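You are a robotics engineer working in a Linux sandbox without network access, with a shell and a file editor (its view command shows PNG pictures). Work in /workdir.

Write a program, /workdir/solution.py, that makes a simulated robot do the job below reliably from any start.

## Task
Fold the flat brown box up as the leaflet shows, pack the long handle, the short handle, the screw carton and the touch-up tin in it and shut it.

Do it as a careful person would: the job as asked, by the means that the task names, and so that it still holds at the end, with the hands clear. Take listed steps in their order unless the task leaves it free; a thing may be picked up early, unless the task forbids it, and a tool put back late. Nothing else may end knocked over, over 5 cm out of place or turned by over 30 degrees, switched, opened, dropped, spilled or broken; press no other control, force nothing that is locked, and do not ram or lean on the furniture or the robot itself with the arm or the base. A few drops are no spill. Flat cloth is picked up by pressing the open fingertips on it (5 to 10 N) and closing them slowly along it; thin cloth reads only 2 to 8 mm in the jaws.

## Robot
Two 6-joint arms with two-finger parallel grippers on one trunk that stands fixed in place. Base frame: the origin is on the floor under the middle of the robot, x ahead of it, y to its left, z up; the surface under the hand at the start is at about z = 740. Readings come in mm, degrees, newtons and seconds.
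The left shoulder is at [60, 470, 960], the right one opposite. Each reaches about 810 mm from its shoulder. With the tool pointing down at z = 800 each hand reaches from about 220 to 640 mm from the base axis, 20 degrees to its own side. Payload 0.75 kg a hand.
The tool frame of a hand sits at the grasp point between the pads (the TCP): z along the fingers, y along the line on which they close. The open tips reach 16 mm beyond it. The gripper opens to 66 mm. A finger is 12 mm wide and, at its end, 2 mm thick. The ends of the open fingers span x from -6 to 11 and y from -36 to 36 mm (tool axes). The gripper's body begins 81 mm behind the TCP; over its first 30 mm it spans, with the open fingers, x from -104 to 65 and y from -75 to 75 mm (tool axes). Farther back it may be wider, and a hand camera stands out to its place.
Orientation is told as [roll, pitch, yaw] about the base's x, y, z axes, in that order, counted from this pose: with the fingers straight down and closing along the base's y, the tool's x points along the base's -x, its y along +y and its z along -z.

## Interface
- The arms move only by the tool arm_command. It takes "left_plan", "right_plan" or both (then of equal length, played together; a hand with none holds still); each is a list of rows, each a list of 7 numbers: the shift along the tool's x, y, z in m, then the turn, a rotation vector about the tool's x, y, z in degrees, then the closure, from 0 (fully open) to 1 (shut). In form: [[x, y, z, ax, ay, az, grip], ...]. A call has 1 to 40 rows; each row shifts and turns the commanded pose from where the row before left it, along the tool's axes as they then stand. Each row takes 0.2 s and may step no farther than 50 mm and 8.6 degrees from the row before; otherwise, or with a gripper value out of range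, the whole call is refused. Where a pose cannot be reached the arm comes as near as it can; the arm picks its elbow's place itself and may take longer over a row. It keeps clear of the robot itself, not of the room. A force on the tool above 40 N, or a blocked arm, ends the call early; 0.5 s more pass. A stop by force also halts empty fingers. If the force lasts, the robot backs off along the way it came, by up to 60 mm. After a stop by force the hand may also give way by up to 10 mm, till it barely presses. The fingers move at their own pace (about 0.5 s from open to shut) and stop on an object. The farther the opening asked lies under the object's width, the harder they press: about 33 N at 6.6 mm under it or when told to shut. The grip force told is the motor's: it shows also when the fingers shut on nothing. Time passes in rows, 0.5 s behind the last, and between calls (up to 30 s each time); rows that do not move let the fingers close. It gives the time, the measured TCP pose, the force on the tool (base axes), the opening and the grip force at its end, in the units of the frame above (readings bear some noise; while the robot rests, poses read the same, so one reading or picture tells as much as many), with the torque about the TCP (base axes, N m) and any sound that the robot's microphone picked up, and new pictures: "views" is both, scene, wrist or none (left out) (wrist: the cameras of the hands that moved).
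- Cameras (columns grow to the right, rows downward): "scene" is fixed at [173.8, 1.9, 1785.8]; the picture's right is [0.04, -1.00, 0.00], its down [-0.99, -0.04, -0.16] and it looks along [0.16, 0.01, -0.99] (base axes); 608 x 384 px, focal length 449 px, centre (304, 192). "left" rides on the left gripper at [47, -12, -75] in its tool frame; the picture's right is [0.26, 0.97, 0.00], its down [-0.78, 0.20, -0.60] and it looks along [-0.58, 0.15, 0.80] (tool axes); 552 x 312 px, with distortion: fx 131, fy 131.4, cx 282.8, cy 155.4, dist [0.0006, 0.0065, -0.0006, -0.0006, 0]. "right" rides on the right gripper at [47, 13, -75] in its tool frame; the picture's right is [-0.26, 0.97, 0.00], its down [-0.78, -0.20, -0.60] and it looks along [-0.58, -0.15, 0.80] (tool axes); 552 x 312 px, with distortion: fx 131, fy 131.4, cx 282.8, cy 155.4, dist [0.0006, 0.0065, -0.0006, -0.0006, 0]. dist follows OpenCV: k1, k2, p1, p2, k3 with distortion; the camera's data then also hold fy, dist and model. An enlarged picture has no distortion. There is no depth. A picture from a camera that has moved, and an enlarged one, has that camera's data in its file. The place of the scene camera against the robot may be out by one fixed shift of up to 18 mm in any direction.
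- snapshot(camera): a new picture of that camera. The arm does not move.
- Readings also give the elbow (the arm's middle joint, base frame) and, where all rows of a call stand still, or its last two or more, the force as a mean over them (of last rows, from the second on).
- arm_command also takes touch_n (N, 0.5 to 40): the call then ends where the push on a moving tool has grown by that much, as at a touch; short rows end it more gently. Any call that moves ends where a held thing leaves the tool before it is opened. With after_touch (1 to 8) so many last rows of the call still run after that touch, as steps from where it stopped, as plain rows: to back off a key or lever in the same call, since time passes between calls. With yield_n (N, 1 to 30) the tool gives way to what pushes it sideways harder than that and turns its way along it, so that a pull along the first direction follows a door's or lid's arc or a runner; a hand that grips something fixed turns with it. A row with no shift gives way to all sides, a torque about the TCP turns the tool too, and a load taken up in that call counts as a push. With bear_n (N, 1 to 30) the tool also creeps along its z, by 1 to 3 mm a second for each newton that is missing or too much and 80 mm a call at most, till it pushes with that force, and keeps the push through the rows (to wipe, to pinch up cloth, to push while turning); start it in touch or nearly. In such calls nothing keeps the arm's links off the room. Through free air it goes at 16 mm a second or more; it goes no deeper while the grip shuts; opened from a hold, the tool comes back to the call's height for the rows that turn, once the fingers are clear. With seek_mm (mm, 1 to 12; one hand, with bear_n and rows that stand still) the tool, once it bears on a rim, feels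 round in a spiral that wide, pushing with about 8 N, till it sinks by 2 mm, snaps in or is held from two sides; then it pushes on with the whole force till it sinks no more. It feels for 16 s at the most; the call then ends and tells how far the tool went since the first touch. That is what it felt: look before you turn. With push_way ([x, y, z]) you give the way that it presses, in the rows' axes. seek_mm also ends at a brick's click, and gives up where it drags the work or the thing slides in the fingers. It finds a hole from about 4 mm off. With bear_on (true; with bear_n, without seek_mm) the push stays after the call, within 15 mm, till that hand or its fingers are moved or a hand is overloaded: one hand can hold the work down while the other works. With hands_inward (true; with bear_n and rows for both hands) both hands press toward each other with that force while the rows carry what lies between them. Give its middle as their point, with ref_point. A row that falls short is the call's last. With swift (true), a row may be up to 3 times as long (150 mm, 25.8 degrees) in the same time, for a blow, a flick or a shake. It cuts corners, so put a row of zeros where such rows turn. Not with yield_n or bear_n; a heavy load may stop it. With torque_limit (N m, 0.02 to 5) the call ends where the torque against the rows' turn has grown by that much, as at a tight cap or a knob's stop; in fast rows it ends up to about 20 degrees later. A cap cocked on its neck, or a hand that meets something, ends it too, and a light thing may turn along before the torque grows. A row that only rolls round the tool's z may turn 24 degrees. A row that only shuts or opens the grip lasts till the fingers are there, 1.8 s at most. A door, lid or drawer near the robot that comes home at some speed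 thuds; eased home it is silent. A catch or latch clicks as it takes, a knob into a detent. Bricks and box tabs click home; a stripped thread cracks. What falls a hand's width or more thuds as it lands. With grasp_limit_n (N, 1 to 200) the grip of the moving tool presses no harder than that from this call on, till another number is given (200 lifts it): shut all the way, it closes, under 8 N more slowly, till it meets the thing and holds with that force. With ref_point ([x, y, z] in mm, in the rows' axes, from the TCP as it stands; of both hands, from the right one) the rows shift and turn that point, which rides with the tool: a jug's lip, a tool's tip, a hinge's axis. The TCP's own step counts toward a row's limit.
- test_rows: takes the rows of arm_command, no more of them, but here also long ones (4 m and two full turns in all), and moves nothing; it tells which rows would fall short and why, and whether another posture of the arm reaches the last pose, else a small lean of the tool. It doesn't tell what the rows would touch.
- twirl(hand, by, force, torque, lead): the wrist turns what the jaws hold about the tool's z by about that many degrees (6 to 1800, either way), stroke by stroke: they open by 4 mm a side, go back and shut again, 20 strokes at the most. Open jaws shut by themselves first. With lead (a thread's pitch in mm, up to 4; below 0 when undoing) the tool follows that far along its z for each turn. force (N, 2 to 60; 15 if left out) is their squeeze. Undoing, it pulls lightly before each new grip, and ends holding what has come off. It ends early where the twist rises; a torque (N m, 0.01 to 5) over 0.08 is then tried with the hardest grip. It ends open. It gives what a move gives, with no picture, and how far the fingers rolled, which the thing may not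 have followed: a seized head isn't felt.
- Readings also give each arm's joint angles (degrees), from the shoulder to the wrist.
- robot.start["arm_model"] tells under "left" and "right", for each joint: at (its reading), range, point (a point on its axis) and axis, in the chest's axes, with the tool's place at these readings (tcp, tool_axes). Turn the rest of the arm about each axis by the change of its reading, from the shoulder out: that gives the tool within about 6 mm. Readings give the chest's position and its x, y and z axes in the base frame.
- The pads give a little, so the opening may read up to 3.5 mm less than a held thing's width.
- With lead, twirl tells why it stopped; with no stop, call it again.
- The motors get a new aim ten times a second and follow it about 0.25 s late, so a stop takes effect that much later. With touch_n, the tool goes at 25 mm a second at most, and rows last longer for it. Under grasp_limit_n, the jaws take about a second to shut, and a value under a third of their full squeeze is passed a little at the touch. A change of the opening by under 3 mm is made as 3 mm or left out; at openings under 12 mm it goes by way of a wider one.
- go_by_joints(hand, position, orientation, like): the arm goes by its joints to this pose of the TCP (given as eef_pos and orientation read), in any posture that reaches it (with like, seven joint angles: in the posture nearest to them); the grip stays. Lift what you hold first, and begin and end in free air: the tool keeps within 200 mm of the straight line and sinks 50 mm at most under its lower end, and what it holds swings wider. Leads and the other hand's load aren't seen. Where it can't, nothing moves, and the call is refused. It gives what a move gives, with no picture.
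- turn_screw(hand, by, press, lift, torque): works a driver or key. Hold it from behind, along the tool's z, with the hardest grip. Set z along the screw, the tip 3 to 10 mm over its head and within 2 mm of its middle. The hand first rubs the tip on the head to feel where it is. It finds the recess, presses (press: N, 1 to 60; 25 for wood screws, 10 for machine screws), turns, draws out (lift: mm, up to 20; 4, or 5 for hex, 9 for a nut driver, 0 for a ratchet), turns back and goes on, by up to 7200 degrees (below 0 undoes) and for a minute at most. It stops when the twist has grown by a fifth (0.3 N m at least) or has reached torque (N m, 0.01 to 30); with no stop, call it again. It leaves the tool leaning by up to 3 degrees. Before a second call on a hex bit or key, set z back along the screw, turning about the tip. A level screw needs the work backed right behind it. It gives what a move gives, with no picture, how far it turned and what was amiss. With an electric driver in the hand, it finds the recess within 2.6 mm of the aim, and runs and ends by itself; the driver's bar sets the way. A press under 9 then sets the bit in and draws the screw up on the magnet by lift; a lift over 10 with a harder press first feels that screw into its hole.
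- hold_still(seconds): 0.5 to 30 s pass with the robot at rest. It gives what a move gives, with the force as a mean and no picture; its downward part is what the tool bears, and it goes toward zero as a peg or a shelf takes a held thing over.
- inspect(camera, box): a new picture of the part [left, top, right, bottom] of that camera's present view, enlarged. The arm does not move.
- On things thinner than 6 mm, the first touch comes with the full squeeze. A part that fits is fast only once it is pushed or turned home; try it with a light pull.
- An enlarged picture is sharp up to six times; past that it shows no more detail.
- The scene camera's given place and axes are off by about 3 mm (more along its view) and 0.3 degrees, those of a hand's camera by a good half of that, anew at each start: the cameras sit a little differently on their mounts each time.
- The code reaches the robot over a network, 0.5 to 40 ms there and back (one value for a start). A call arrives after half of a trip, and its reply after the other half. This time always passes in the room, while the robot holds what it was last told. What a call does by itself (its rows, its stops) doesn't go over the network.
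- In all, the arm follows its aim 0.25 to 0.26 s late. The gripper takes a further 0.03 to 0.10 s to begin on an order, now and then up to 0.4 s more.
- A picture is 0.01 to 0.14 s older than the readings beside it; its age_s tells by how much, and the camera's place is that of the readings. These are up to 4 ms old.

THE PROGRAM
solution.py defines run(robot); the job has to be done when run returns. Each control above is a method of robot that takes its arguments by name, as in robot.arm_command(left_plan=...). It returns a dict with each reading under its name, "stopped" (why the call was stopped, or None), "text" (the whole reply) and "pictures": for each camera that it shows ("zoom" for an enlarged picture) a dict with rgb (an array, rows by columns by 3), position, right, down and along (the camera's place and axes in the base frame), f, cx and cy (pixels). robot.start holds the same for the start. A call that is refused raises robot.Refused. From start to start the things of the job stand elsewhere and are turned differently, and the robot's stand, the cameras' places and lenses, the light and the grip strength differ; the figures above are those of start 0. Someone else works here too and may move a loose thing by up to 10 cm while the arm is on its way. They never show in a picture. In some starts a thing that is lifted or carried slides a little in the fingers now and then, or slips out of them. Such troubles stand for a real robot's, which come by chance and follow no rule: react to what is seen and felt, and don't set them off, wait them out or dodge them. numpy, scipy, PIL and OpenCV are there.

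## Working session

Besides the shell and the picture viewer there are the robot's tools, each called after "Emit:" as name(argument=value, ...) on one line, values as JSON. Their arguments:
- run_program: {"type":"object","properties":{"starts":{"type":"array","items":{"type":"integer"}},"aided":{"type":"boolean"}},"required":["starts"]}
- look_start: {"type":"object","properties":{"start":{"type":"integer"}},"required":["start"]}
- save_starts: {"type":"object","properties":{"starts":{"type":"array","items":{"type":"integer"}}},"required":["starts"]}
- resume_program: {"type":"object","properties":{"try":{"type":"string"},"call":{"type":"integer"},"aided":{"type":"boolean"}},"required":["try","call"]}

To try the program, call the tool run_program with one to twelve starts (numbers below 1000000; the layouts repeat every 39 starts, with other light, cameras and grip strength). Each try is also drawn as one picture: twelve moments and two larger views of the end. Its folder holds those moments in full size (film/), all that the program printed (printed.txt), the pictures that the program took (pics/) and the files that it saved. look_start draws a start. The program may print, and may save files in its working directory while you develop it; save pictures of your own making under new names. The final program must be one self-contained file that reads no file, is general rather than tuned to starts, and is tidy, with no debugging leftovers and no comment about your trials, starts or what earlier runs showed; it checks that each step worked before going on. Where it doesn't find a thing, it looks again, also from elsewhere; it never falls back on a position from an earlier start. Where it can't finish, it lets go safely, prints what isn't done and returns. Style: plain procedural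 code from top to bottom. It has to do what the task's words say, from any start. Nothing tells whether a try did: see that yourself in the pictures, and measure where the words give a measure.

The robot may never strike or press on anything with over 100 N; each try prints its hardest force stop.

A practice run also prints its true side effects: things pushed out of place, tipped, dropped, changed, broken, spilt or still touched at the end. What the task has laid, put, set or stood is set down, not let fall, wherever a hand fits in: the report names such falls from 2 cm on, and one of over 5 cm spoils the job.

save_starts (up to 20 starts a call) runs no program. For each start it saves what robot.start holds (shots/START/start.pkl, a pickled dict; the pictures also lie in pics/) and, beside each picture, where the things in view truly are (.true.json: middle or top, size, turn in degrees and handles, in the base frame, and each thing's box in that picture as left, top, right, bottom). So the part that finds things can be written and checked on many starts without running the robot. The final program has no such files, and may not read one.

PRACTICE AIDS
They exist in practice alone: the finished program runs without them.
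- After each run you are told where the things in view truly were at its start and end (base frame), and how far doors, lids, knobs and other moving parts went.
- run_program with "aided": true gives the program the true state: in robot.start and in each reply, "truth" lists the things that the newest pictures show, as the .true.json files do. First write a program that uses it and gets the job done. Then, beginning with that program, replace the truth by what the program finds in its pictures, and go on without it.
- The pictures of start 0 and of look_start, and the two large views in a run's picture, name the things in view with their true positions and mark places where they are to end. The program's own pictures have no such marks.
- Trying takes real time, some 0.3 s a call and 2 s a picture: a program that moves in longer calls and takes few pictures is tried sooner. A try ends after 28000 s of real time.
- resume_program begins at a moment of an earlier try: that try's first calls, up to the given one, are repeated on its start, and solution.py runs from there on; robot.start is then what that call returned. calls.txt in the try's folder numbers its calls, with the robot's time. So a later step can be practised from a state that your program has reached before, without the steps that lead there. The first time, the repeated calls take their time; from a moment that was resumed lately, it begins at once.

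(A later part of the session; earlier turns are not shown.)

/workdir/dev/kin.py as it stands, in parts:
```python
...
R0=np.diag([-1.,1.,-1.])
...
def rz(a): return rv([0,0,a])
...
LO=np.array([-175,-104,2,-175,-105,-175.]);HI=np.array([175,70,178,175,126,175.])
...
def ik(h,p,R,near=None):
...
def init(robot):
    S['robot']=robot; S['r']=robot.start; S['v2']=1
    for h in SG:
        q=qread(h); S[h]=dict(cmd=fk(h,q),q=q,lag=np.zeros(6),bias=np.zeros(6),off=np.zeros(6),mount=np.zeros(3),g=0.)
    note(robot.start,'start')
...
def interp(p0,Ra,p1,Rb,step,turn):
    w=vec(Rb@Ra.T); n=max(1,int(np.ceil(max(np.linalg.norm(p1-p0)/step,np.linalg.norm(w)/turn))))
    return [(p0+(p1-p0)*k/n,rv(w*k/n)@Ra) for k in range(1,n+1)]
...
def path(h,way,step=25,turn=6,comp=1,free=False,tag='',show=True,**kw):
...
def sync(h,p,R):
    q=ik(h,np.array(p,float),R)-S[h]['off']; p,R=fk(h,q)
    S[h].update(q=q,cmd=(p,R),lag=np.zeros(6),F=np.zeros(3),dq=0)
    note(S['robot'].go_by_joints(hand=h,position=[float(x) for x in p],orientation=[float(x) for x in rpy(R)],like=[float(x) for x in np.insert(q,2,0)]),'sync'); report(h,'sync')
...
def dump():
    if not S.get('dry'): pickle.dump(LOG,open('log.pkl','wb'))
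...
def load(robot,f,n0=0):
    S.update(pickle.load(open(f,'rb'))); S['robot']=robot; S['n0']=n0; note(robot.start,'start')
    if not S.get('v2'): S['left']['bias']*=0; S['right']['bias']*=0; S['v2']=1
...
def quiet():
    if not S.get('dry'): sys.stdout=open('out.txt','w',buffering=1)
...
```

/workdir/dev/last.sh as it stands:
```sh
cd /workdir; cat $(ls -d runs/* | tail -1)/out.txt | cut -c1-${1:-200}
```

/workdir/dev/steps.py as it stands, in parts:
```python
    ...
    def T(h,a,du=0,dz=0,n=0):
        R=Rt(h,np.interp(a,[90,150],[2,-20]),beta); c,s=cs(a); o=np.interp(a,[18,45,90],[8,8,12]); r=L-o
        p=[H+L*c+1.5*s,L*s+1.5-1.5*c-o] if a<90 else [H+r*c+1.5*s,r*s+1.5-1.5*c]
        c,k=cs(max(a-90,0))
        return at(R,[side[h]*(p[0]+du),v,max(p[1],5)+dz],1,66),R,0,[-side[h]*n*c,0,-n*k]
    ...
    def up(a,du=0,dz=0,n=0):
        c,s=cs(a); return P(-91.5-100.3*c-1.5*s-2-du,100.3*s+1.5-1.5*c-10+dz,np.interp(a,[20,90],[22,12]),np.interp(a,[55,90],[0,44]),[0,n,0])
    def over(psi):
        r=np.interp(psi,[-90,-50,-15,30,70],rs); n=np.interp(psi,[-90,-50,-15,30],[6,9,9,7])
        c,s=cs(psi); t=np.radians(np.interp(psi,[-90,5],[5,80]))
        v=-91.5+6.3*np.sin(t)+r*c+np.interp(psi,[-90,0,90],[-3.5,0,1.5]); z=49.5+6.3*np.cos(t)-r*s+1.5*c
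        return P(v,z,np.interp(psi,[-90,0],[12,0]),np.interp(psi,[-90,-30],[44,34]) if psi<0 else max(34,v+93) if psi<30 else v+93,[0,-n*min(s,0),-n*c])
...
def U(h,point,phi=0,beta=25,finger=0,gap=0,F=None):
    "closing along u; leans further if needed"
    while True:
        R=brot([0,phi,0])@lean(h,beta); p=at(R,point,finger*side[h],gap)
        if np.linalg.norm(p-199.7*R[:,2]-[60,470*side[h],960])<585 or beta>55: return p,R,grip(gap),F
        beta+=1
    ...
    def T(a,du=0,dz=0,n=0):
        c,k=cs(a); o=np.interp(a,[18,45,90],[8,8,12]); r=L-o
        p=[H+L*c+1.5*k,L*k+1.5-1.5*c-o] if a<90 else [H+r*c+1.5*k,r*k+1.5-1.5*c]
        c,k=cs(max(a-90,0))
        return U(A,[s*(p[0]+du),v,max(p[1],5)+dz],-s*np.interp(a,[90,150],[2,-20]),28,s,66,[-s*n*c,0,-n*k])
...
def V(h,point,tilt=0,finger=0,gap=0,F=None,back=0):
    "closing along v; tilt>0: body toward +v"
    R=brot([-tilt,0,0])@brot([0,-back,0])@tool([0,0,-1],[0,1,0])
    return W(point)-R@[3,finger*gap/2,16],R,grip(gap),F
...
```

```bash
cd /workdir; cat > solution.py <<'E'
import sys; sys.path.insert(0,'/workdir/dev')
from steps import *
def run(robot):
    quiet(); init(robot); S['Rb'],S['pb']=np.eye(3),np.zeros(3)
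    sync('left',[300,560,1000],R0); sync('right',[330,-330,900],R0)
    rng=np.random.default_rng(1); out=[]; h='right'
    while len(out)<260:
        y=rng.uniform(-420,130); z=rng.choice([3,3,15,40]); yaw=rng.uniform(-180,180)
        t=rng.normal(size=2)*[15,8]+[10*(y>-100),0]
        R=rv([t[0],t[1],0])@rz(yaw)@R0
        P=[np.array([x,y,740+z])-R@[3,0,16] for x in (350,150)]
        qs=[ik(h,p,R) for p in P]
        if any(q is None or ((q<LO+3)|(q>HI-3)).any() for q in qs) or abs(qs[0][5])>150: continue
        p0,Ra=S[h]['cmd']
        rows=[[*(Ra.T@(P[0]-p0)/1000),*vec(Ra.T@R),0],[*(R.T@(P[1]-P[0])/1000),0,0,0,0]]
        r=robot.test_rows(right_plan=[[float(x) for x in w] for w in rows])
        out.append((P[1],R,r['text']))
        if len(out)<6: print(r)
    pickle.dump(out,open('tr.pkl','wb'))
E
```

```text
(no output)
```

Emit:
run_program(starts=[3])

```text
start 3: the program ran to its end; ended at 7 s after 262 calls; force stops 0; side effects: none; picture: runs/057_start3/film.png
truly, at the start (base frame, mm): flat brown box middle [390.0, 8.0, 741.0], turned -2.0 degrees; long handle middle [390.0, -291.0, 748.0], turned 86.0 degrees; flat brown box inside top [390.0, 10.0, 743.0], turned -2.0 degrees; short handle middle [464.0, -269.0, 748.0], turned -97.0 degrees; screw carton middle [571.0, -197.0, 750.0], turned -23.0 degrees; touch-up tin middle [543.0, -325.0, 751.0], turned 74.0 degrees; flat brown box left side middle [264.0, 12.0, 741.0], turned to 0.0 degrees (shut 90.0, open 0.0); flat brown box left front ear middle [260.0, -105.0, 741.0], turned to -0.0 degrees (shut 90.0, open 0.0); flat brown box left back ear middle [268.0, 127.0, 741.0], turned to 0.0 degrees (shut 90.0, open 0.0); flat brown box front wall middle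 [386.0, -108.0, 741.0], turned to -0.0 degrees (shut 90.0, open 0.0); flat brown box wall top middle [385.0, -135.0, 741.0], turned to -0.0 degrees (shut 90.0, open 0.0); flat brown box back wall middle [393.0, 124.0, 741.0], turned to -0.0 degrees (shut 90.0, open 0.0); flat brown box inner wall middle [384.0, -162.0, 741.0], turned to 0.0 degrees (shut 90.0, open 0.0); flat brown box right side middle [515.0, 4.0, 741.0], turned to 0.0 degrees (shut 90.0, open 0.0); flat brown box left lid wing middle [281.0, 241.0, 741.0], turned to 0.0 degrees (shut 90.0, open 0.0); flat brown box right front ear middle [511.0, -113.0, 741.0], turned to -0.0 degrees (shut 90.0, open 0.0)
truly, at the end (base frame, mm): flat brown box middle [390.0, 8.0, 741.0], turned -2.0 degrees; long handle middle [390.0, -291.0, 748.0], turned 86.0 degrees; flat brown box inside top [390.0, 10.0, 743.0], turned -2.0 degrees; short handle middle [464.0, -269.0, 748.0], turned -97.0 degrees; screw carton middle [571.0, -197.0, 750.0], turned -23.0 degrees; touch-up tin middle [543.0, -325.0, 751.0], turned 74.0 degrees; flat brown box inner wall middle [384.0, -162.0, 741.0], turned to 0.0 degrees (shut 90.0, open 0.0); flat brown box wall top middle [385.0, -135.0, 741.0], turned to -0.0 degrees (shut 90.0, open 0.0); flat brown box front wall middle [386.0, -108.0, 741.0], turned to -0.0 degrees (shut 90.0, open 0.0); flat brown box left front ear middle [260.0, -105.0, 741.0], turned to -0.0 degrees (shut 90.0, open 0.0); flat brown box right front ear middle [511.0, -113.0, 741.0], turned to -0.0 degrees (shut 90.0, open 0.0); flat brown box lid flap middle [400.0, 340.0, 741.0], turned to 0.0 degrees (shut 90.0, open 0.0); flat brown box left side middle [264.0, 12.0, 741.0], turned to 0.0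 degrees (shut 90.0, open 0.0); flat brown box left lid wing middle [281.0, 241.0, 741.0], turned to 0.0 degrees (shut 90.0, open 0.0); flat brown box right side middle [515.0, 4.0, 741.0], turned to 0.0 degrees (shut 90.0, open 0.0); flat brown box lid middle [397.0, 234.0, 741.0], turned to 0.0 degrees (shut 90.0, open 0.0)
truly, parts that move: flat brown box left side turns from 90 (shut) to 0 (open) degrees: 0 at the start, 0 to 0 on the way, 0 at the end; flat brown box left front ear turns from 90 (shut) to 0 (open) degrees: -0 at the start, -0 to -0 on the way, -0 at the end; flat brown box left back ear turns from 90 (shut) to 0 (open) degrees: 0 at the start, 0 to 0 on the way, 0 at the end; flat brown box front wall turns from 90 (shut) to 0 (open) degrees: -0 at the start, -0 to -0 on the way, -0 at the end; flat brown box wall top turns from 90 (shut) to 0 (open) degrees: -0 at the start, -0 to -0 on the way, -0 at the end; flat brown box back wall turns from 90 (shut) to 0 (open) degrees: -0 at the start, -0 to -0 on the way, -0 at the end; flat brown box inner wall turns from 90 (shut) to 0 (open) degrees: 0 at the start, 0 to 0 on the way, 0 at the end; flat brown box right side turns from 90 (shut) to 0 (open) degrees: 0 at the start, 0 to 0 on the way, 0 at the end
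```

```bash
cd /workdir; sh dev/last.sh 500; python3 - <<'E'
import pickle,re,sys,collections; sys.path.insert(0,'dev')
from kin import *
O=pickle.load(open('runs/057_start3/tr.pkl','rb'))
print(collections.Counter(re.sub(r'-?[\d.]+','#',t)[:260] for _,_,t in O).most_common(6))
E
```

```text
1 sync l tip[299.7 559.8 977.9] e[0.9 -0.1 -6.1] F[8 2 2] o[2 -1 2] g66.0/0 M[-0.0 0.2 0.0] 
2 sync r tip[328.7 -332.4 876.3] e[-0.6 -2.2 -7.7] F[7 3 -1] o[7 2 2] g66.0/0 M[-0.1 0.2 0.1] 
{'stopped': None, 'text': "right hand would fall short: row 2 (row 2: the arm would meet the robot's body; short by 86.0 mm and 0.0 degrees; no clear posture reaches the last pose from here)", 'right hand would fall short': "row 2 (row 2: the arm would meet the robot's body; short by 86.0 mm and 0.0 degrees; no clear posture reaches the last pose from here)", 'pictures': {}}
{'stopped': None, 'text': "right hand would fall short: row 2 (row 2: the arm would meet the robot's body; short by 69.0 mm and 0.0 degrees; no clear posture reaches the last pose from here)", 'right hand would fall short': "row 2 (row 2: the arm would meet the robot's body; short by 69.0 mm and 0.0 degrees; no clear posture reaches the last pose from here)", 'pictures': {}}
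{'stopped': None, 'text': "right hand would fall short: row 2 (row 2: the arm would meet the robot's body; short by 67.0 mm and 0.0 degrees; no clear posture reaches the last pose from here)", 'right hand would fall short': "row 2 (row 2: the arm would meet the robot's body; short by 67.0 mm and 0.0 degrees; no clear posture reaches the last pose from here)", 'pictures': {}}
{'stopped': None, 'text': "right hand would fall short: row 2 (row 2: the arm would meet the robot's body; short by 77.0 mm and 0.0 degrees; no clear posture reaches the last pose from here)", 'right hand would fall short': "row 2 (row 2: the arm would meet the robot's body; short by 77.0 mm and 0.0 degrees; no clear posture reaches the last pose from here)", 'pictures': {}}
{'stopped': None, 'text': "right hand would fall short: row 2 (row 2: the arm would meet the robot's body; short by 48.0 mm and 0.0 degrees; no clear posture reaches the last pose from here)", 'right hand would fall short': "row 2 (row 2: the arm would meet the robot's body; short by 48.0 mm and 0.0 degrees; no clear posture reaches the last pose from here)", 'pictures': {}}
[("right hand would fall short: row # (row #: the arm would meet the robot's body; short by # mm and # degrees; no clear posture reaches the last pose from here)", 251), ('right hand would fall short: row #, # (row #: joint # at its end (# is at the shoulder); short by # mm and # degrees; no clear posture reaches the last pose from here)', 8), ('right hand would fall short: row # (row #: joint # at its end (# is at the shoulder); short by # mm and # degrees; no clear posture reaches the last pose from here)', 1)]
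```

```bash
cd /workdir; cat > /tmp/tr.py <<'E'
import pickle,re,sys,collections; sys.path.insert(0,'dev')
from kin import *
O=pickle.load(open('runs/057_start3/tr.pkl','rb'))
D=[(p+[float(re.search(r'short by ([\d.]+)',t)[1]),0,0],R) for p,R,t in O if "robot's body" in t]
def boxpts(x0,x1,y,z0,z1,n=9):
    g=np.stack(np.meshgrid(np.linspace(x0,x1,n),np.linspace(-y,y,n),np.linspace(z0,z1,4)),-1).reshape(-1,3); return g
def pred(x):
    xf,zt,yr,xr,zr,xh0,xh1,yh,zh=x
    P=np.vstack([boxpts(-xr,xr,yr,-100,zr),boxpts(xh0,xh1,yh,-140,zh)]+[boxpts(-6-t*.3,11+t*.3,36+t*.3,15-t,16-t,3) for t in range(0,90,10)]); out=[]
    for p,R in D:
        Q=P@R.T+[0,p[1],p[2]]
        out.append((xf-Q[:,0]-np.clip(Q[:,2]-zt,0,None)*5).max())
    return np.array(out)
X=np.array([p[0] for p,R in D])
s=least_squares(lambda x:pred(x)-X,[185,840,75,25,-70,-104,65,35,-81],loss='soft_l1',diff_step=1e-2); print(s.x.round(0),np.percentile(s.fun,[0,5,25,50,75,95,100]).round(0))
print(np.percentile(X,[0,25,50,75,100]))
for i in np.argsort(s.fun)[[0,1,2,3,4,5,-3,-2,-1]]: p,R=D[i]; print(p.round(),R[:,2].round(2),R[:,0].round(2),s.fun[i].round())
E
python3 /tmp/tr.py
```

```text
[ 177.  841.   75.   17.  -78. -101.   68.   28. -102.] [-53.  -8.  -2.   0.   2.   6.  38.]
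[198.29023635 229.56213397 238.69218468 250.58959771 307.51857725]
[ 254. -343.  795.] [-0.07  0.38 -0.92] [ 0.98  0.18 -0.  ] -53.0
[ 267. -384.  770.] [-0.03  0.21 -0.98] [0.85 0.53 0.08] -38.0
[239.  97. 758.] [ 0.02  0.28 -0.96] [-1.    0.09  0.  ] -20.0
[ 237. -358.  759.] [-0.02  0.17 -0.98] [-0.99 -0.15 -0.01] -18.0
[ 233. -413.  770.] [ 0.01 -0.24 -0.97] [-1.   -0.07  0.01] -16.0
[ 236. -243.  771.] [ 0.05 -0.15 -0.99] [-0.99 -0.13 -0.03] -14.0
[ 262. -318.  758.] [ 0.21  0.13 -0.97] [ 0.74 -0.67  0.07] 13.0
[ 214. -282.  759.] [ 0.07  0.09 -0.99] [ 0.99 -0.09  0.06] 18.0
[214. -76. 759.] [ 0.11 -0.05 -0.99] [ 0.99 -0.06  0.11] 38.0
```

```bash
cd /workdir; cat > /tmp/col.py <<'E'
import sys,json,pickle; sys.path.insert(0,'dev')
from kin import *
rows=[]
for i in range(40):
    st=pickle.load(open(f'shots/{i}/start.pkl','rb'))
    for c in ('scene','left','right'):
        im=cv2.GaussianBlur(st['pictures'][c]['rgb'].astype(np.float32),(0,0),.8); s=im.sum(2); ch=(im[...,0]-im[...,2])/(s+15)
        b=(ch<-.02)&(s>120); w=(ch>.17)&(s>150)
        fing=im[250:300,100:140].reshape(-1,3) if c!='scene' else im[s<70]
        f=np.median(fing,0) if len(fing) else np.zeros(3)
        wh=im[s>np.percentile(s,99)].mean(0)
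        if b.sum()<200 or w.sum()<200: print(i,c,'few',b.sum(),w.sum()); continue
        rows.append([i,c!='scene',np.median(ch[b]),np.median(s[b]),np.median(ch[w]),np.median(s[w]),(f[0]-f[2])/(f.sum()+15),f.sum(),(wh[0]-wh[2])/(wh.sum()+15),wh.sum(),np.median((im[...,1]/im[...,0])[w])])
A=np.array(rows)
for k in (0,1): print('wrist' if k else 'scene','tab ch,lum | card ch,lum | black ch,lum | white ch,lum | G/R\n',np.percentile(A[A[:,1]==k][:,2:],[0,10,50,90,100],axis=0).round(2))
E
python3 /tmp/col.py; python3 - <<'E'
import cv2,numpy as np
ims=[]
for i in (9,22,29,26,17,4):
    for c,sl in (('right',np.s_[0:200,130:400]),):
        ims.append(cv2.resize(cv2.imread(f'/workdir/shots/{i}/pics/000_{c}.png')[sl],None,fx=2,fy=2,interpolation=cv2.INTER_CUBIC))
cv2.imwrite('/tmp/a.png',np.vstack([np.hstack(ims[:3]),np.hstack(ims[3:])]))
E
```

```text
10 left few 85770 5
15 right few 71 14000
scene tab ch,lum | card ch,lum | black ch,lum | white ch,lum | G/R
 [[ -0.13 216.31   0.18 201.09  -0.07  52.88  -0.04 515.18   0.74]
 [ -0.09 248.49   0.18 238.43  -0.03  53.42  -0.   587.59   0.75]
 [ -0.06 293.72   0.2  265.21   0.02  58.87   0.03 664.12   0.8 ]
 [ -0.03 346.15   0.23 318.52   0.06  62.88   0.05 719.5    0.82]
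 [ -0.02 386.35   0.27 334.88   0.07  64.     0.06 764.24   0.84]]
wrist tab ch,lum | card ch,lum | black ch,lum | white ch,lum | G/R
 [[ -0.1  167.83   0.17 161.04  -0.04  40.96  -0.02 470.65   0.72]
 [ -0.09 194.09   0.17 221.77  -0.01  47.25   0.   511.32   0.76]
 [ -0.05 239.91   0.2  271.82   0.03  65.33   0.03 598.91   0.8 ]
 [ -0.03 280.5    0.23 332.13   0.07  92.29   0.05 725.45   0.82]
 [ -0.02 325.82   0.26 392.02   0.09 115.59   0.08 752.01   0.84]]
```

View /tmp/a.png

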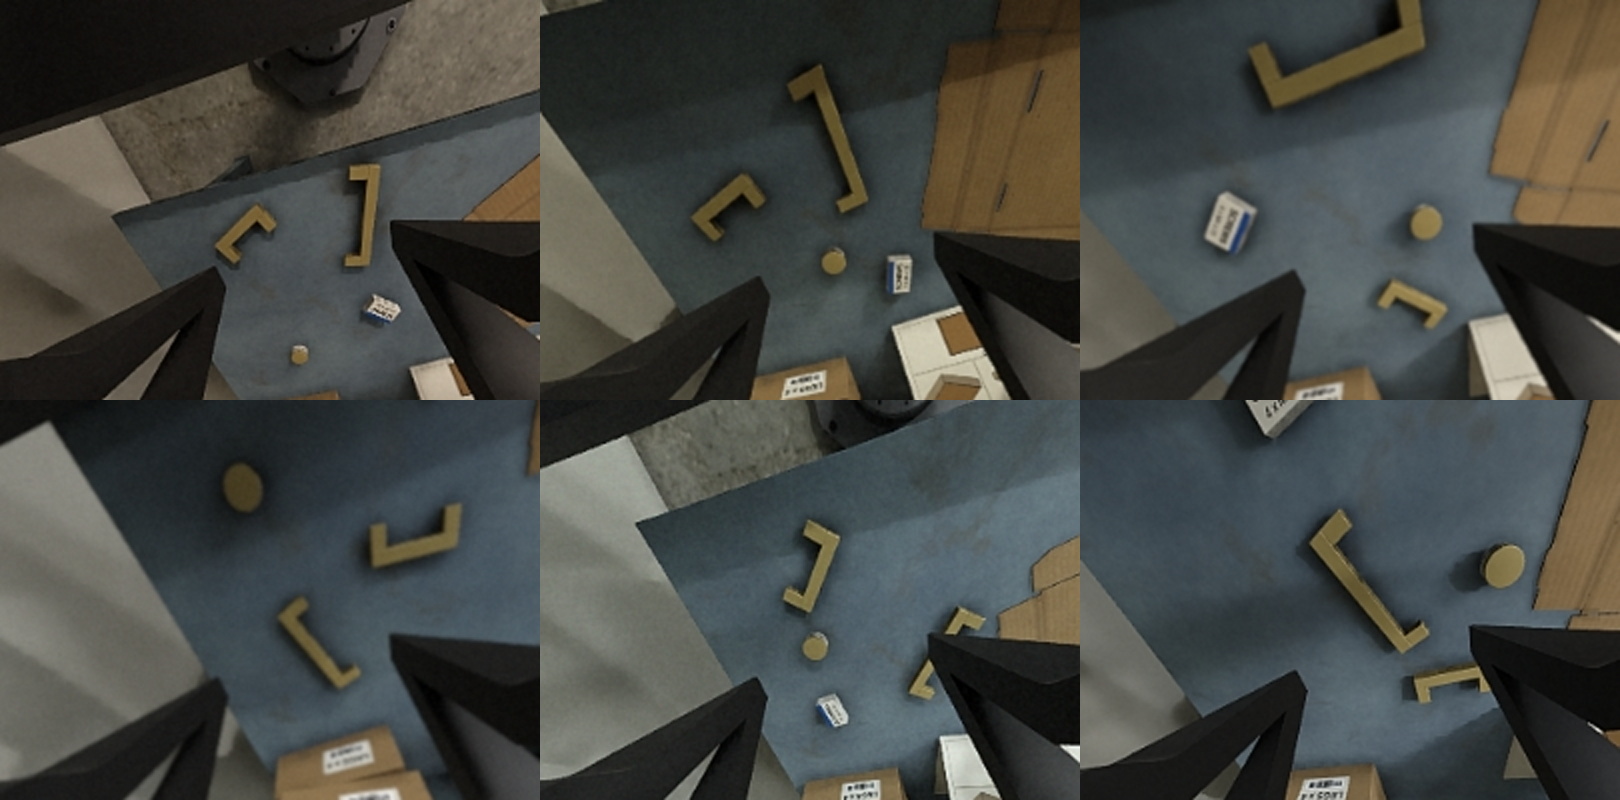

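```bash
mkdir -p /workdir/src; cd /workdir/src; cat > a_base.py <<'E'
"""Fold the flat mailer box, pack the two handles, the screw carton and the tin in it, and shut it.

Lengths are in mm, angles in degrees, forces in N. The box frame has its origin on the table under the
middle of the box's floor; u runs across the box, away from the robot, and v along it, toward the lid.

The card springs back by nearly half of any fold and is too thin to pinch off the table. So a panel is
first creased by holding it down and tipping the rest of the box up, and then folded well past its angle.
"""
import cv2
import numpy as np
from scipy.ndimage import map_coordinates
from scipy.optimize import least_squares

TABLE = 740.0
SIDE = {'left': 1, 'right': -1}
END = {-1: 'near', 1: 'far'}

state = {}      # the robot, its last reply, the scene camera's pose and what is known of the table
arms = {}       # for each hand: its calibration, its aim and the pose last commanded
box = {}        # the box's place (x, y, yaw) and the angles of its panels
parts = {}      # the places (x, y, yaw) of the parts that are not packed yet


class Trouble(Exception):
    """A move or a step did not go as planned."""


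# ---------------------------------------------------------------- geometry

def rot(x=0.0, y=0.0, z=0.0):
    """The rotation with this rotation vector."""
    return cv2.Rodrigues(np.radians(np.array([x, y, z], float)))[0]


def rotvec(rotation):
    return np.degrees(cv2.Rodrigues(np.ascontiguousarray(rotation))[0].ravel())


def cos_sin(angle):
    return np.cos(np.radians(angle)), np.sin(np.radians(angle))


def placed(place, points):
    """Points of a thing that lies on the table at place (x, y, yaw), in the base frame."""
    return np.asarray(points, float) @ rot(z=place[2]).T + [place[0], place[1], TABLE]


def relative(place, points):
    """The reverse of placed."""
    return (np.asarray(points, float) - [place[0], place[1], TABLE]) @ rot(z=place[2])


def prism(outline, height):
    return np.array([(x, y, z) for z in (0, height) for x, y in outline], float)


def rectangle(x0, x1, y0, y1):
    return [(x0, y0), (x1, y0), (x1, y1), (x0, y1)]


# ---------------------------------------------------------------- the box and the parts

def cut_blank():
    """For each panel: its parent, a point on its hinge, the hinge's axis, and its shape as it lies flat."""
    panels = {}
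    for name, parent, axis, (u0, v0), (u1, v1) in (
            ('floor', None, 0, (101.5, -91.5), (101.5, 91.5)),
            ('front wall', 'floor', -1, (102, -91.5), (102, -139.5)),
            ('wall top', 'front wall', -1, (98.3, -139.5), (98.3, -145.8)),
            ('inner wall', 'wall top', -1, (98.3, -145.8), (95.5, -191.8)),
            ('back wall', 'floor', 1, (101, 91.5), (101, 139.5)),
            ('lid', 'back wall', 1, (97, 139.5), (97, 311.7)),
            ('flap', 'lid', 1, (91.3, 311.7), (80.3, 350.7))):
        panels[name] = (parent, (0, v0, 1.5), (axis, 0, 0), prism([(-u0, v0), (u0, v0), (u1, v1), (-u1, v1)], 3))
    for s, end in END.items():
        for name, parent, hinge, axis, outline in (
                ('side', 'floor', (101.5, 0), (0, -s, 0), rectangle(101.5, 148.7, -88.5, 88.5)),
                ('front ear', end + ' side', (0, -88.5), (-1, 0, 0),
                 [(104, -147.6), (136.7, -147.6), (146.7, -127.5), (146.7, -88.5), (104, -88.5)]),
                ('back ear', end + ' side', (0, 88.5), (1, 0, 0),
                 [(104, 88.5), (146.7, 88.5), (146.7, 123), (136.7, 143), (104, 143)]),
                ('wing', 'lid', (97, 0), (0, -s, 0),
                 [(97, 145.5), (104, 147), (113, 152.5), (121.5, 162), (129.5, 175), (136.3, 189), (136.3, 289),
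                  (97, 304.5)])):
            panels[f'{end} {name}'] = (parent, (s * hinge[0], hinge[1], 1.5), axis,
                                       prism([(s * u, v) for u, v in outline], 3))
    return panels


def handle(length, slot):
    end = length / 2
    blocks = [rectangle(-end, end, 4, 20), rectangle(-end, 16 - end, -20, 4), rectangle(end - 16, end, -20, 4)]
    return dict(solids=[prism(block, 16) for block in blocks], squeeze=25, slot=slot,
                grips=[(x, 12, turn, 16) for x in (0, -14, 14) for turn in (0, 180)])


PANELS = cut_blank()

# A grip is (x, y, turn of the jaws, width) in the part's frame; a slot is (u, v) in the box.
PARTS = {
    'long handle': handle(144, (0, 53)),
    'short handle': handle(96, (-36, 2)),
    'screw carton': dict(solids=[prism(rectangle(-28, 28, -17, 17), 20)], squeeze=10, slot=(-10, -43),
                         grips=[(0, 0, 0, 34), (0, 0, 180, 34), (0, 0, 90, 56), (0, 0, -90, 56)]),
    'touch-up tin': dict(solids=[prism([18 * np.array(cos_sin(a)) for a in range(0, 360, 20)], 22)], squeeze=15,
                         slot=(55, 0), grips=[(0, 0, turn, 36) for turn in range(0, 360, 30)])}


def box_solids(angles):
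    """The panels in the box frame, folded to these angles."""
    frames = {None: (np.eye(3), np.zeros(3))}
    solids = []
    for name, (parent, hinge, axis, shape) in PANELS.items():
        turn = rot(*np.multiply(axis, angles[name]))
        rotation, shift = frames[parent]
        frames[name] = rotation @ turn, rotation @ (hinge - turn @ hinge) + shift
        solids.append(shape @ frames[name][0].T + frames[name][1])
    return solids


E
cat > b_arms.py <<'E'
# ---------------------------------------------------------------- the arms

DOWN = np.diag([-1.0, 1.0, -1.0])
FLANGE = rot(y=-90) @ DOWN
UPPER_ARM = np.array([59.55, 0, 300])
FOREARM, HAND = 300.0, 199.7
LOWEST = np.array([-174, -103, 3, -174, -104, -174])
HIGHEST = np.array([174, 69, 177, 174, 125, 174])
STIFFNESS = np.array([130, 180, 350, 80, 200, 20.0])    # N m per radian


def shoulder(hand):
    return np.array([60, 470 * SIDE[hand], 960.0])


def forward(hand, joints):
    """The TCP's position and rotation for six joint angles."""
    s = -SIDE[hand]
    waist = rot(z=s * joints[0])
    forearm = waist @ rot(y=joints[1] + joints[2] - 90)
    tool = forearm @ rot(x=s * joints[3]) @ rot(y=joints[4]) @ rot(x=s * joints[5]) @ FLANGE
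    return shoulder(hand) + waist @ rot(y=joints[1]) @ UPPER_ARM + FOREARM * forearm[:, 0] + HAND * tool[:, 2], tool


def inverse(hand, position, rotation):
    """The joint angles for a pose, elbow up, or None if it is too far."""
    s = -SIDE[hand]
    wrist = position - HAND * rotation[:, 2] - shoulder(hand)
    upper, span = np.linalg.norm(UPPER_ARM), np.linalg.norm(wrist)
    if not 60 < span < upper + FOREARM - 1:
        return None
    waist, rise = np.degrees([np.arctan2(wrist[1], wrist[0]), np.arcsin(wrist[2] / span)])
    at_shoulder = np.degrees(np.arccos((upper ** 2 + span ** 2 - FOREARM ** 2) / (2 * upper * span)))
    pitch = np.degrees(np.arccos((FOREARM ** 2 + span ** 2 - upper ** 2) / (2 * FOREARM * span))) - rise
    lift = np.degrees(np.arctan2(UPPER_ARM[2], UPPER_ARM[0])) - rise - at_shoulder
    rest = (rot(z=waist) @ rot(y=pitch)).T @ rotation @ FLANGE.T
    roll, bend, twist = np.degrees([np.arctan2(rest[1, 0], -rest[2, 0]), np.arccos(np.clip(rest[0, 0], -1, 1)),
                                    np.arctan2(rest[0, 1], rest[0, 2])])
    return np.array([s * waist, lift, pitch + 90 - lift, s * roll, bend, s * twist])


def joints_for(hand, position, rotation):
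    """What the motors have to read for the tool to be truly at this pose, or None if they cannot."""
    joints = inverse(hand, position, rotation)
    if joints is None:
        return None
    joints = joints - arms[hand]['offsets']
    return joints if (joints > LOWEST).all() and (joints < HIGHEST).all() else None


def read_joints(hand):
    reply = state['reply']
    roll, pitch, yaw = reply[hand + '_orientation']
    return inverse(hand, np.array(reply[hand + '_eef_pos']), rot(z=yaw) @ rot(y=pitch) @ rot(x=roll) @ DOWN)


def true_pose(hand, joints):
    return forward(hand, joints + arms[hand]['offsets'])


def aim(hand):
    return true_pose(hand, arms[hand]['joints'])


def gap_of(hand):
    return state['reply'][hand + '_finger_gap']


def lag_of(hand):
    """How far the tool is from its aim, in the box's axes."""
    return (true_pose(hand, read_joints(hand))[0] - aim(hand)[0]) @ rot(z=box['place'][2])


def play_and_sag(joints):
    """By how much each soft joint trails its command, from friction and from the arm's weight."""
    (c, s), forearm = cos_sin(joints[1]), cos_sin(joints[1] + joints[2])[1]
    tool = forward('right', np.r_[0, joints[1:]])[1][0, 2]
    load = (UPPER_ARM[0] * c + UPPER_ARM[2] * s + 180 * forearm + 50 * tool) / 400
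    return np.array([.19, .48 + .7 * load, .45, .2, .22, .2]), np.array([-.09, -1.5 * load, -.2, .28, -.23, -.08])


def next_row(hand, joints, gap, push):
    """The row that brings the soft arm to these joint angles and makes it press with the force push."""
    arm = arms[hand]
    play, sag = play_and_sag(joints)
    strain = np.zeros(6)
    if push.any():
        here = forward(hand, joints)[0]
        levers = np.array([forward(hand, joints + .01 * unit)[0] - here for unit in np.eye(6)]) / np.radians(10)
        strain = np.degrees(levers @ push / STIFFNESS)
    lead = np.clip(arm['lead'] + 3 * (joints - arm['joints']) + 1.5 * (strain - arm['strain']), -play, play)
    position, rotation = forward(hand, joints + strain + lead + sag)
    start, axes = arm['command']
    shift, turn = (position - start) @ axes, rotvec(axes.T @ rotation)
    share = 1 / max(1, np.linalg.norm(shift) / 49, np.linalg.norm(turn) / 8.5)
    arm.update(joints=joints, gap=gap, push=push, strain=strain, lead=lead,
               command=(start + axes @ shift * share, axes @ rot(*turn * share)))
    return [float(x) for x in (*shift * share / 1000, *turn * share, np.clip(1 - gap / 66, 0, 1))]


def come_to_rest(hand, joints, command):
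    arms[hand].update(joints=joints, command=command, lead=np.zeros(6), strain=np.zeros(6), push=np.zeros(3))


def lay_track(ways, step, turn):
    """Cut the hands' ways into rows of (joints, gap, push); a hand whose way is shorter waits at its end."""
    last = {hand: (*aim(hand), arms[hand]['gap'], arms[hand]['push']) for hand in ways}
    track = []
    for i in range(max(len(way) for way in ways.values())):
        goal = {hand: way[min(i, len(way) - 1)] for hand, way in ways.items()}
        ends, count = {}, 1
        for hand in ways:
            ends[hand] = [inverse(hand, *point[:2]) for point in (last[hand], goal[hand])]
            if ends[hand][1] is None:
                raise Trouble(f'the {hand} hand cannot reach that far')
            angle = np.linalg.norm(rotvec(last[hand][1].T @ goal[hand][1]))
            twist = abs(ends[hand][1][5] - ends[hand][0][5])
            count = max(count, np.linalg.norm(goal[hand][0] - last[hand][0]) / step,
                        (angle if twist < 170 else twist + 60) / turn,
                        np.linalg.norm(goal[hand][3] - last[hand][3]) / 5 - .999)
        for share in np.linspace(0, 1, int(np.ceil(count)) + 1)[1:]:
            track.append({})
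            for hand in ways:
                position, gap, push = (last[hand][k] + (goal[hand][k] - last[hand][k]) * share for k in (0, 2, 3))
                rotation = forward(hand, ends[hand][0] + (ends[hand][1] - ends[hand][0]) * share)[1]
                joints = joints_for(hand, position, rotation)
                if joints is None:
                    raise Trouble(f'the {hand} hand cannot go that way')
                track[-1][hand] = joints, gap, push
        last = goal
    return track


def go(left=(), right=(), step=25, turn=6, rubbing=False, **options):
    """Lead the hands through their waypoints (position, rotation, gap, push).

    With rubbing, card is meant to slide through the jaws, so a stop for a thing leaving the tool is passed over.
    """
    ways = {hand: way for hand, way in (('left', left), ('right', right)) if way}
    track = lay_track(ways, step, turn)
    while track:
        rows = {hand + '_plan': [next_row(hand, *point[hand]) for point in track[:40]] for hand in ways}
        reply = state['reply'] = state['robot'].arm_command(**rows, **options)
        stop, done = reply['stopped'], 40
        if stop or 'out of reach' in reply['text']:
            state['adrift'] = True
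            for hand in SIDE:
                joints = read_joints(hand)
                come_to_rest(hand, joints, forward(hand, joints + play_and_sag(joints)[1]))
            if not (rubbing and stop and 'held thing' in stop):
                raise Trouble(stop or 'a pose was out of reach')
            done = min(max(1, int(stop.split()[3]) - 1), max(1, len(track) - 1))
        state['clicks'] += str(reply.get('heard')).count('click')
        track = track[done:]


def swing(hand, position, rotation):
    """Go to a pose in free air by the joints, which also makes the commanded pose known exactly."""
    joints = joints_for(hand, position, rotation)
    position, rotation = forward(hand, joints)
    turned = rotation @ DOWN
    angles = np.degrees([np.arctan2(turned[2, 1], turned[2, 2]), -np.arcsin(turned[2, 0]),
                         np.arctan2(turned[1, 0], turned[0, 0])])
    state['reply'] = state['robot'].go_by_joints(hand=hand, position=position.tolist(), orientation=angles.tolist(),
                                                 like=np.insert(joints, 2, 0).tolist())
    come_to_rest(hand, joints, (position, rotation))


def waypoint(point, rotation, finger=0, gap=0, push=(0, 0, 0), place=None):
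    """The waypoint that puts a fingertip's lowest corner at a point; all is given in the frame of the box (or place).

    finger is 1 or -1 for the pad on that side of the tool's y, 0 for the middle between the pads.
    """
    place = box['place'] if place is None else place
    axes = rot(z=place[2])
    corner = [np.interp(rotation[2, 0], [-.05, .05], [8, -2]), finger * gap / 2, 16]
    return placed(place, point - rotation @ corner), axes @ rotation, gap, axes @ push


def across(hand, point, tilt=0, lean=25, finger=0, gap=0, push=(0, 0, 0)):
    """A waypoint with the jaws closing along u. The hand tilts toward +u and leans toward its own shoulder."""
    s = SIDE[hand]
    while True:
        goal = waypoint(point, rot(y=tilt) @ rot(x=-s * lean) @ rot(z=-s * 90) @ DOWN, s * finger, gap, push)
        if np.linalg.norm(goal[0] - HAND * goal[1][:, 2] - shoulder(hand)) < 585 or lean > 55:
            return goal
        lean += 1


def along(point, tilt=0, finger=0, gap=0, push=(0, 0, 0)):
    """A waypoint with the jaws closing along v. The hand tilts toward +v."""
    rotation = rot(x=-tilt) @ DOWN
    return waypoint(point, rotation, finger, gap, push)


def stay(hand, gap=None, push=(0, 0, 0), rise=0):
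    """A waypoint at the hand's present aim, or above it."""
    position, rotation = aim(hand)
    return position + [0, 0, rise], rotation, arms[hand]['gap'] if gap is None else gap, rot(z=box['place'][2]) @ push


def let_go():
    """After trouble: loosen whatever is held and take the hands straight up."""
    for rise in (0, 30, 30, 40):
        for hand in SIDE:
            holding = state['reply'][hand + '_grasp_force'] > 3 and gap_of(hand) > 1
            gap = min(66, gap_of(hand) + 20) if holding else arms[hand]['gap']
            if aim(hand)[0][2] < TABLE + 230:
                try:
                    go(**{hand: [stay(hand, gap, rise=rise)] * 2}, step=10, rubbing=True, grasp_limit_n=200)
                except Trouble as trouble:
                    print(f'While letting go: {trouble}')


E
cd /workdir; python3 - <<'E'
import sys; sys.path.insert(0,'dev')
import kin; import numpy as np
ns={}; exec(open('src/a_base.py').read()+open('src/b_arms.py').read(),ns)
ns['box']['place']=np.array([390,8,-2.]); kin.S['Rb'],kin.S['pb']=kin.rz(-2),np.array([390,8,740.])
import steps
for h in ('left','right'):
    a=ns['across'](h,[50,30,5],7,25,1,66); b=steps.U(h,[50,30,5],7,25,1,66); print(abs(a[0]-b[0]).max(),abs(a[1]-b[1]).max())
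    q=ns['inverse'](h,*a[:2]); print(q-kin.ik(h,*a[:2]), ns['forward'](h,q)[0]-a[0])
a=ns['along']([50,30,5],17,1,44); b=steps.V('left',[50,30,5],17,1,44); print(abs(a[0]-b[0]).max(),abs(a[1]-b[1]).max())
E
```

```text
0.0 2.220446049250313e-16
[ 0. -0.  0.  0.  0.  0.] [-0.  0. -0.]
7.105427357601002e-15 2.220446049250313e-16
[0. 0. 0. 0. 0. 0.] [ 0. -0.  0.]
7.105427357601002e-15 1.1102230246251565e-16
```

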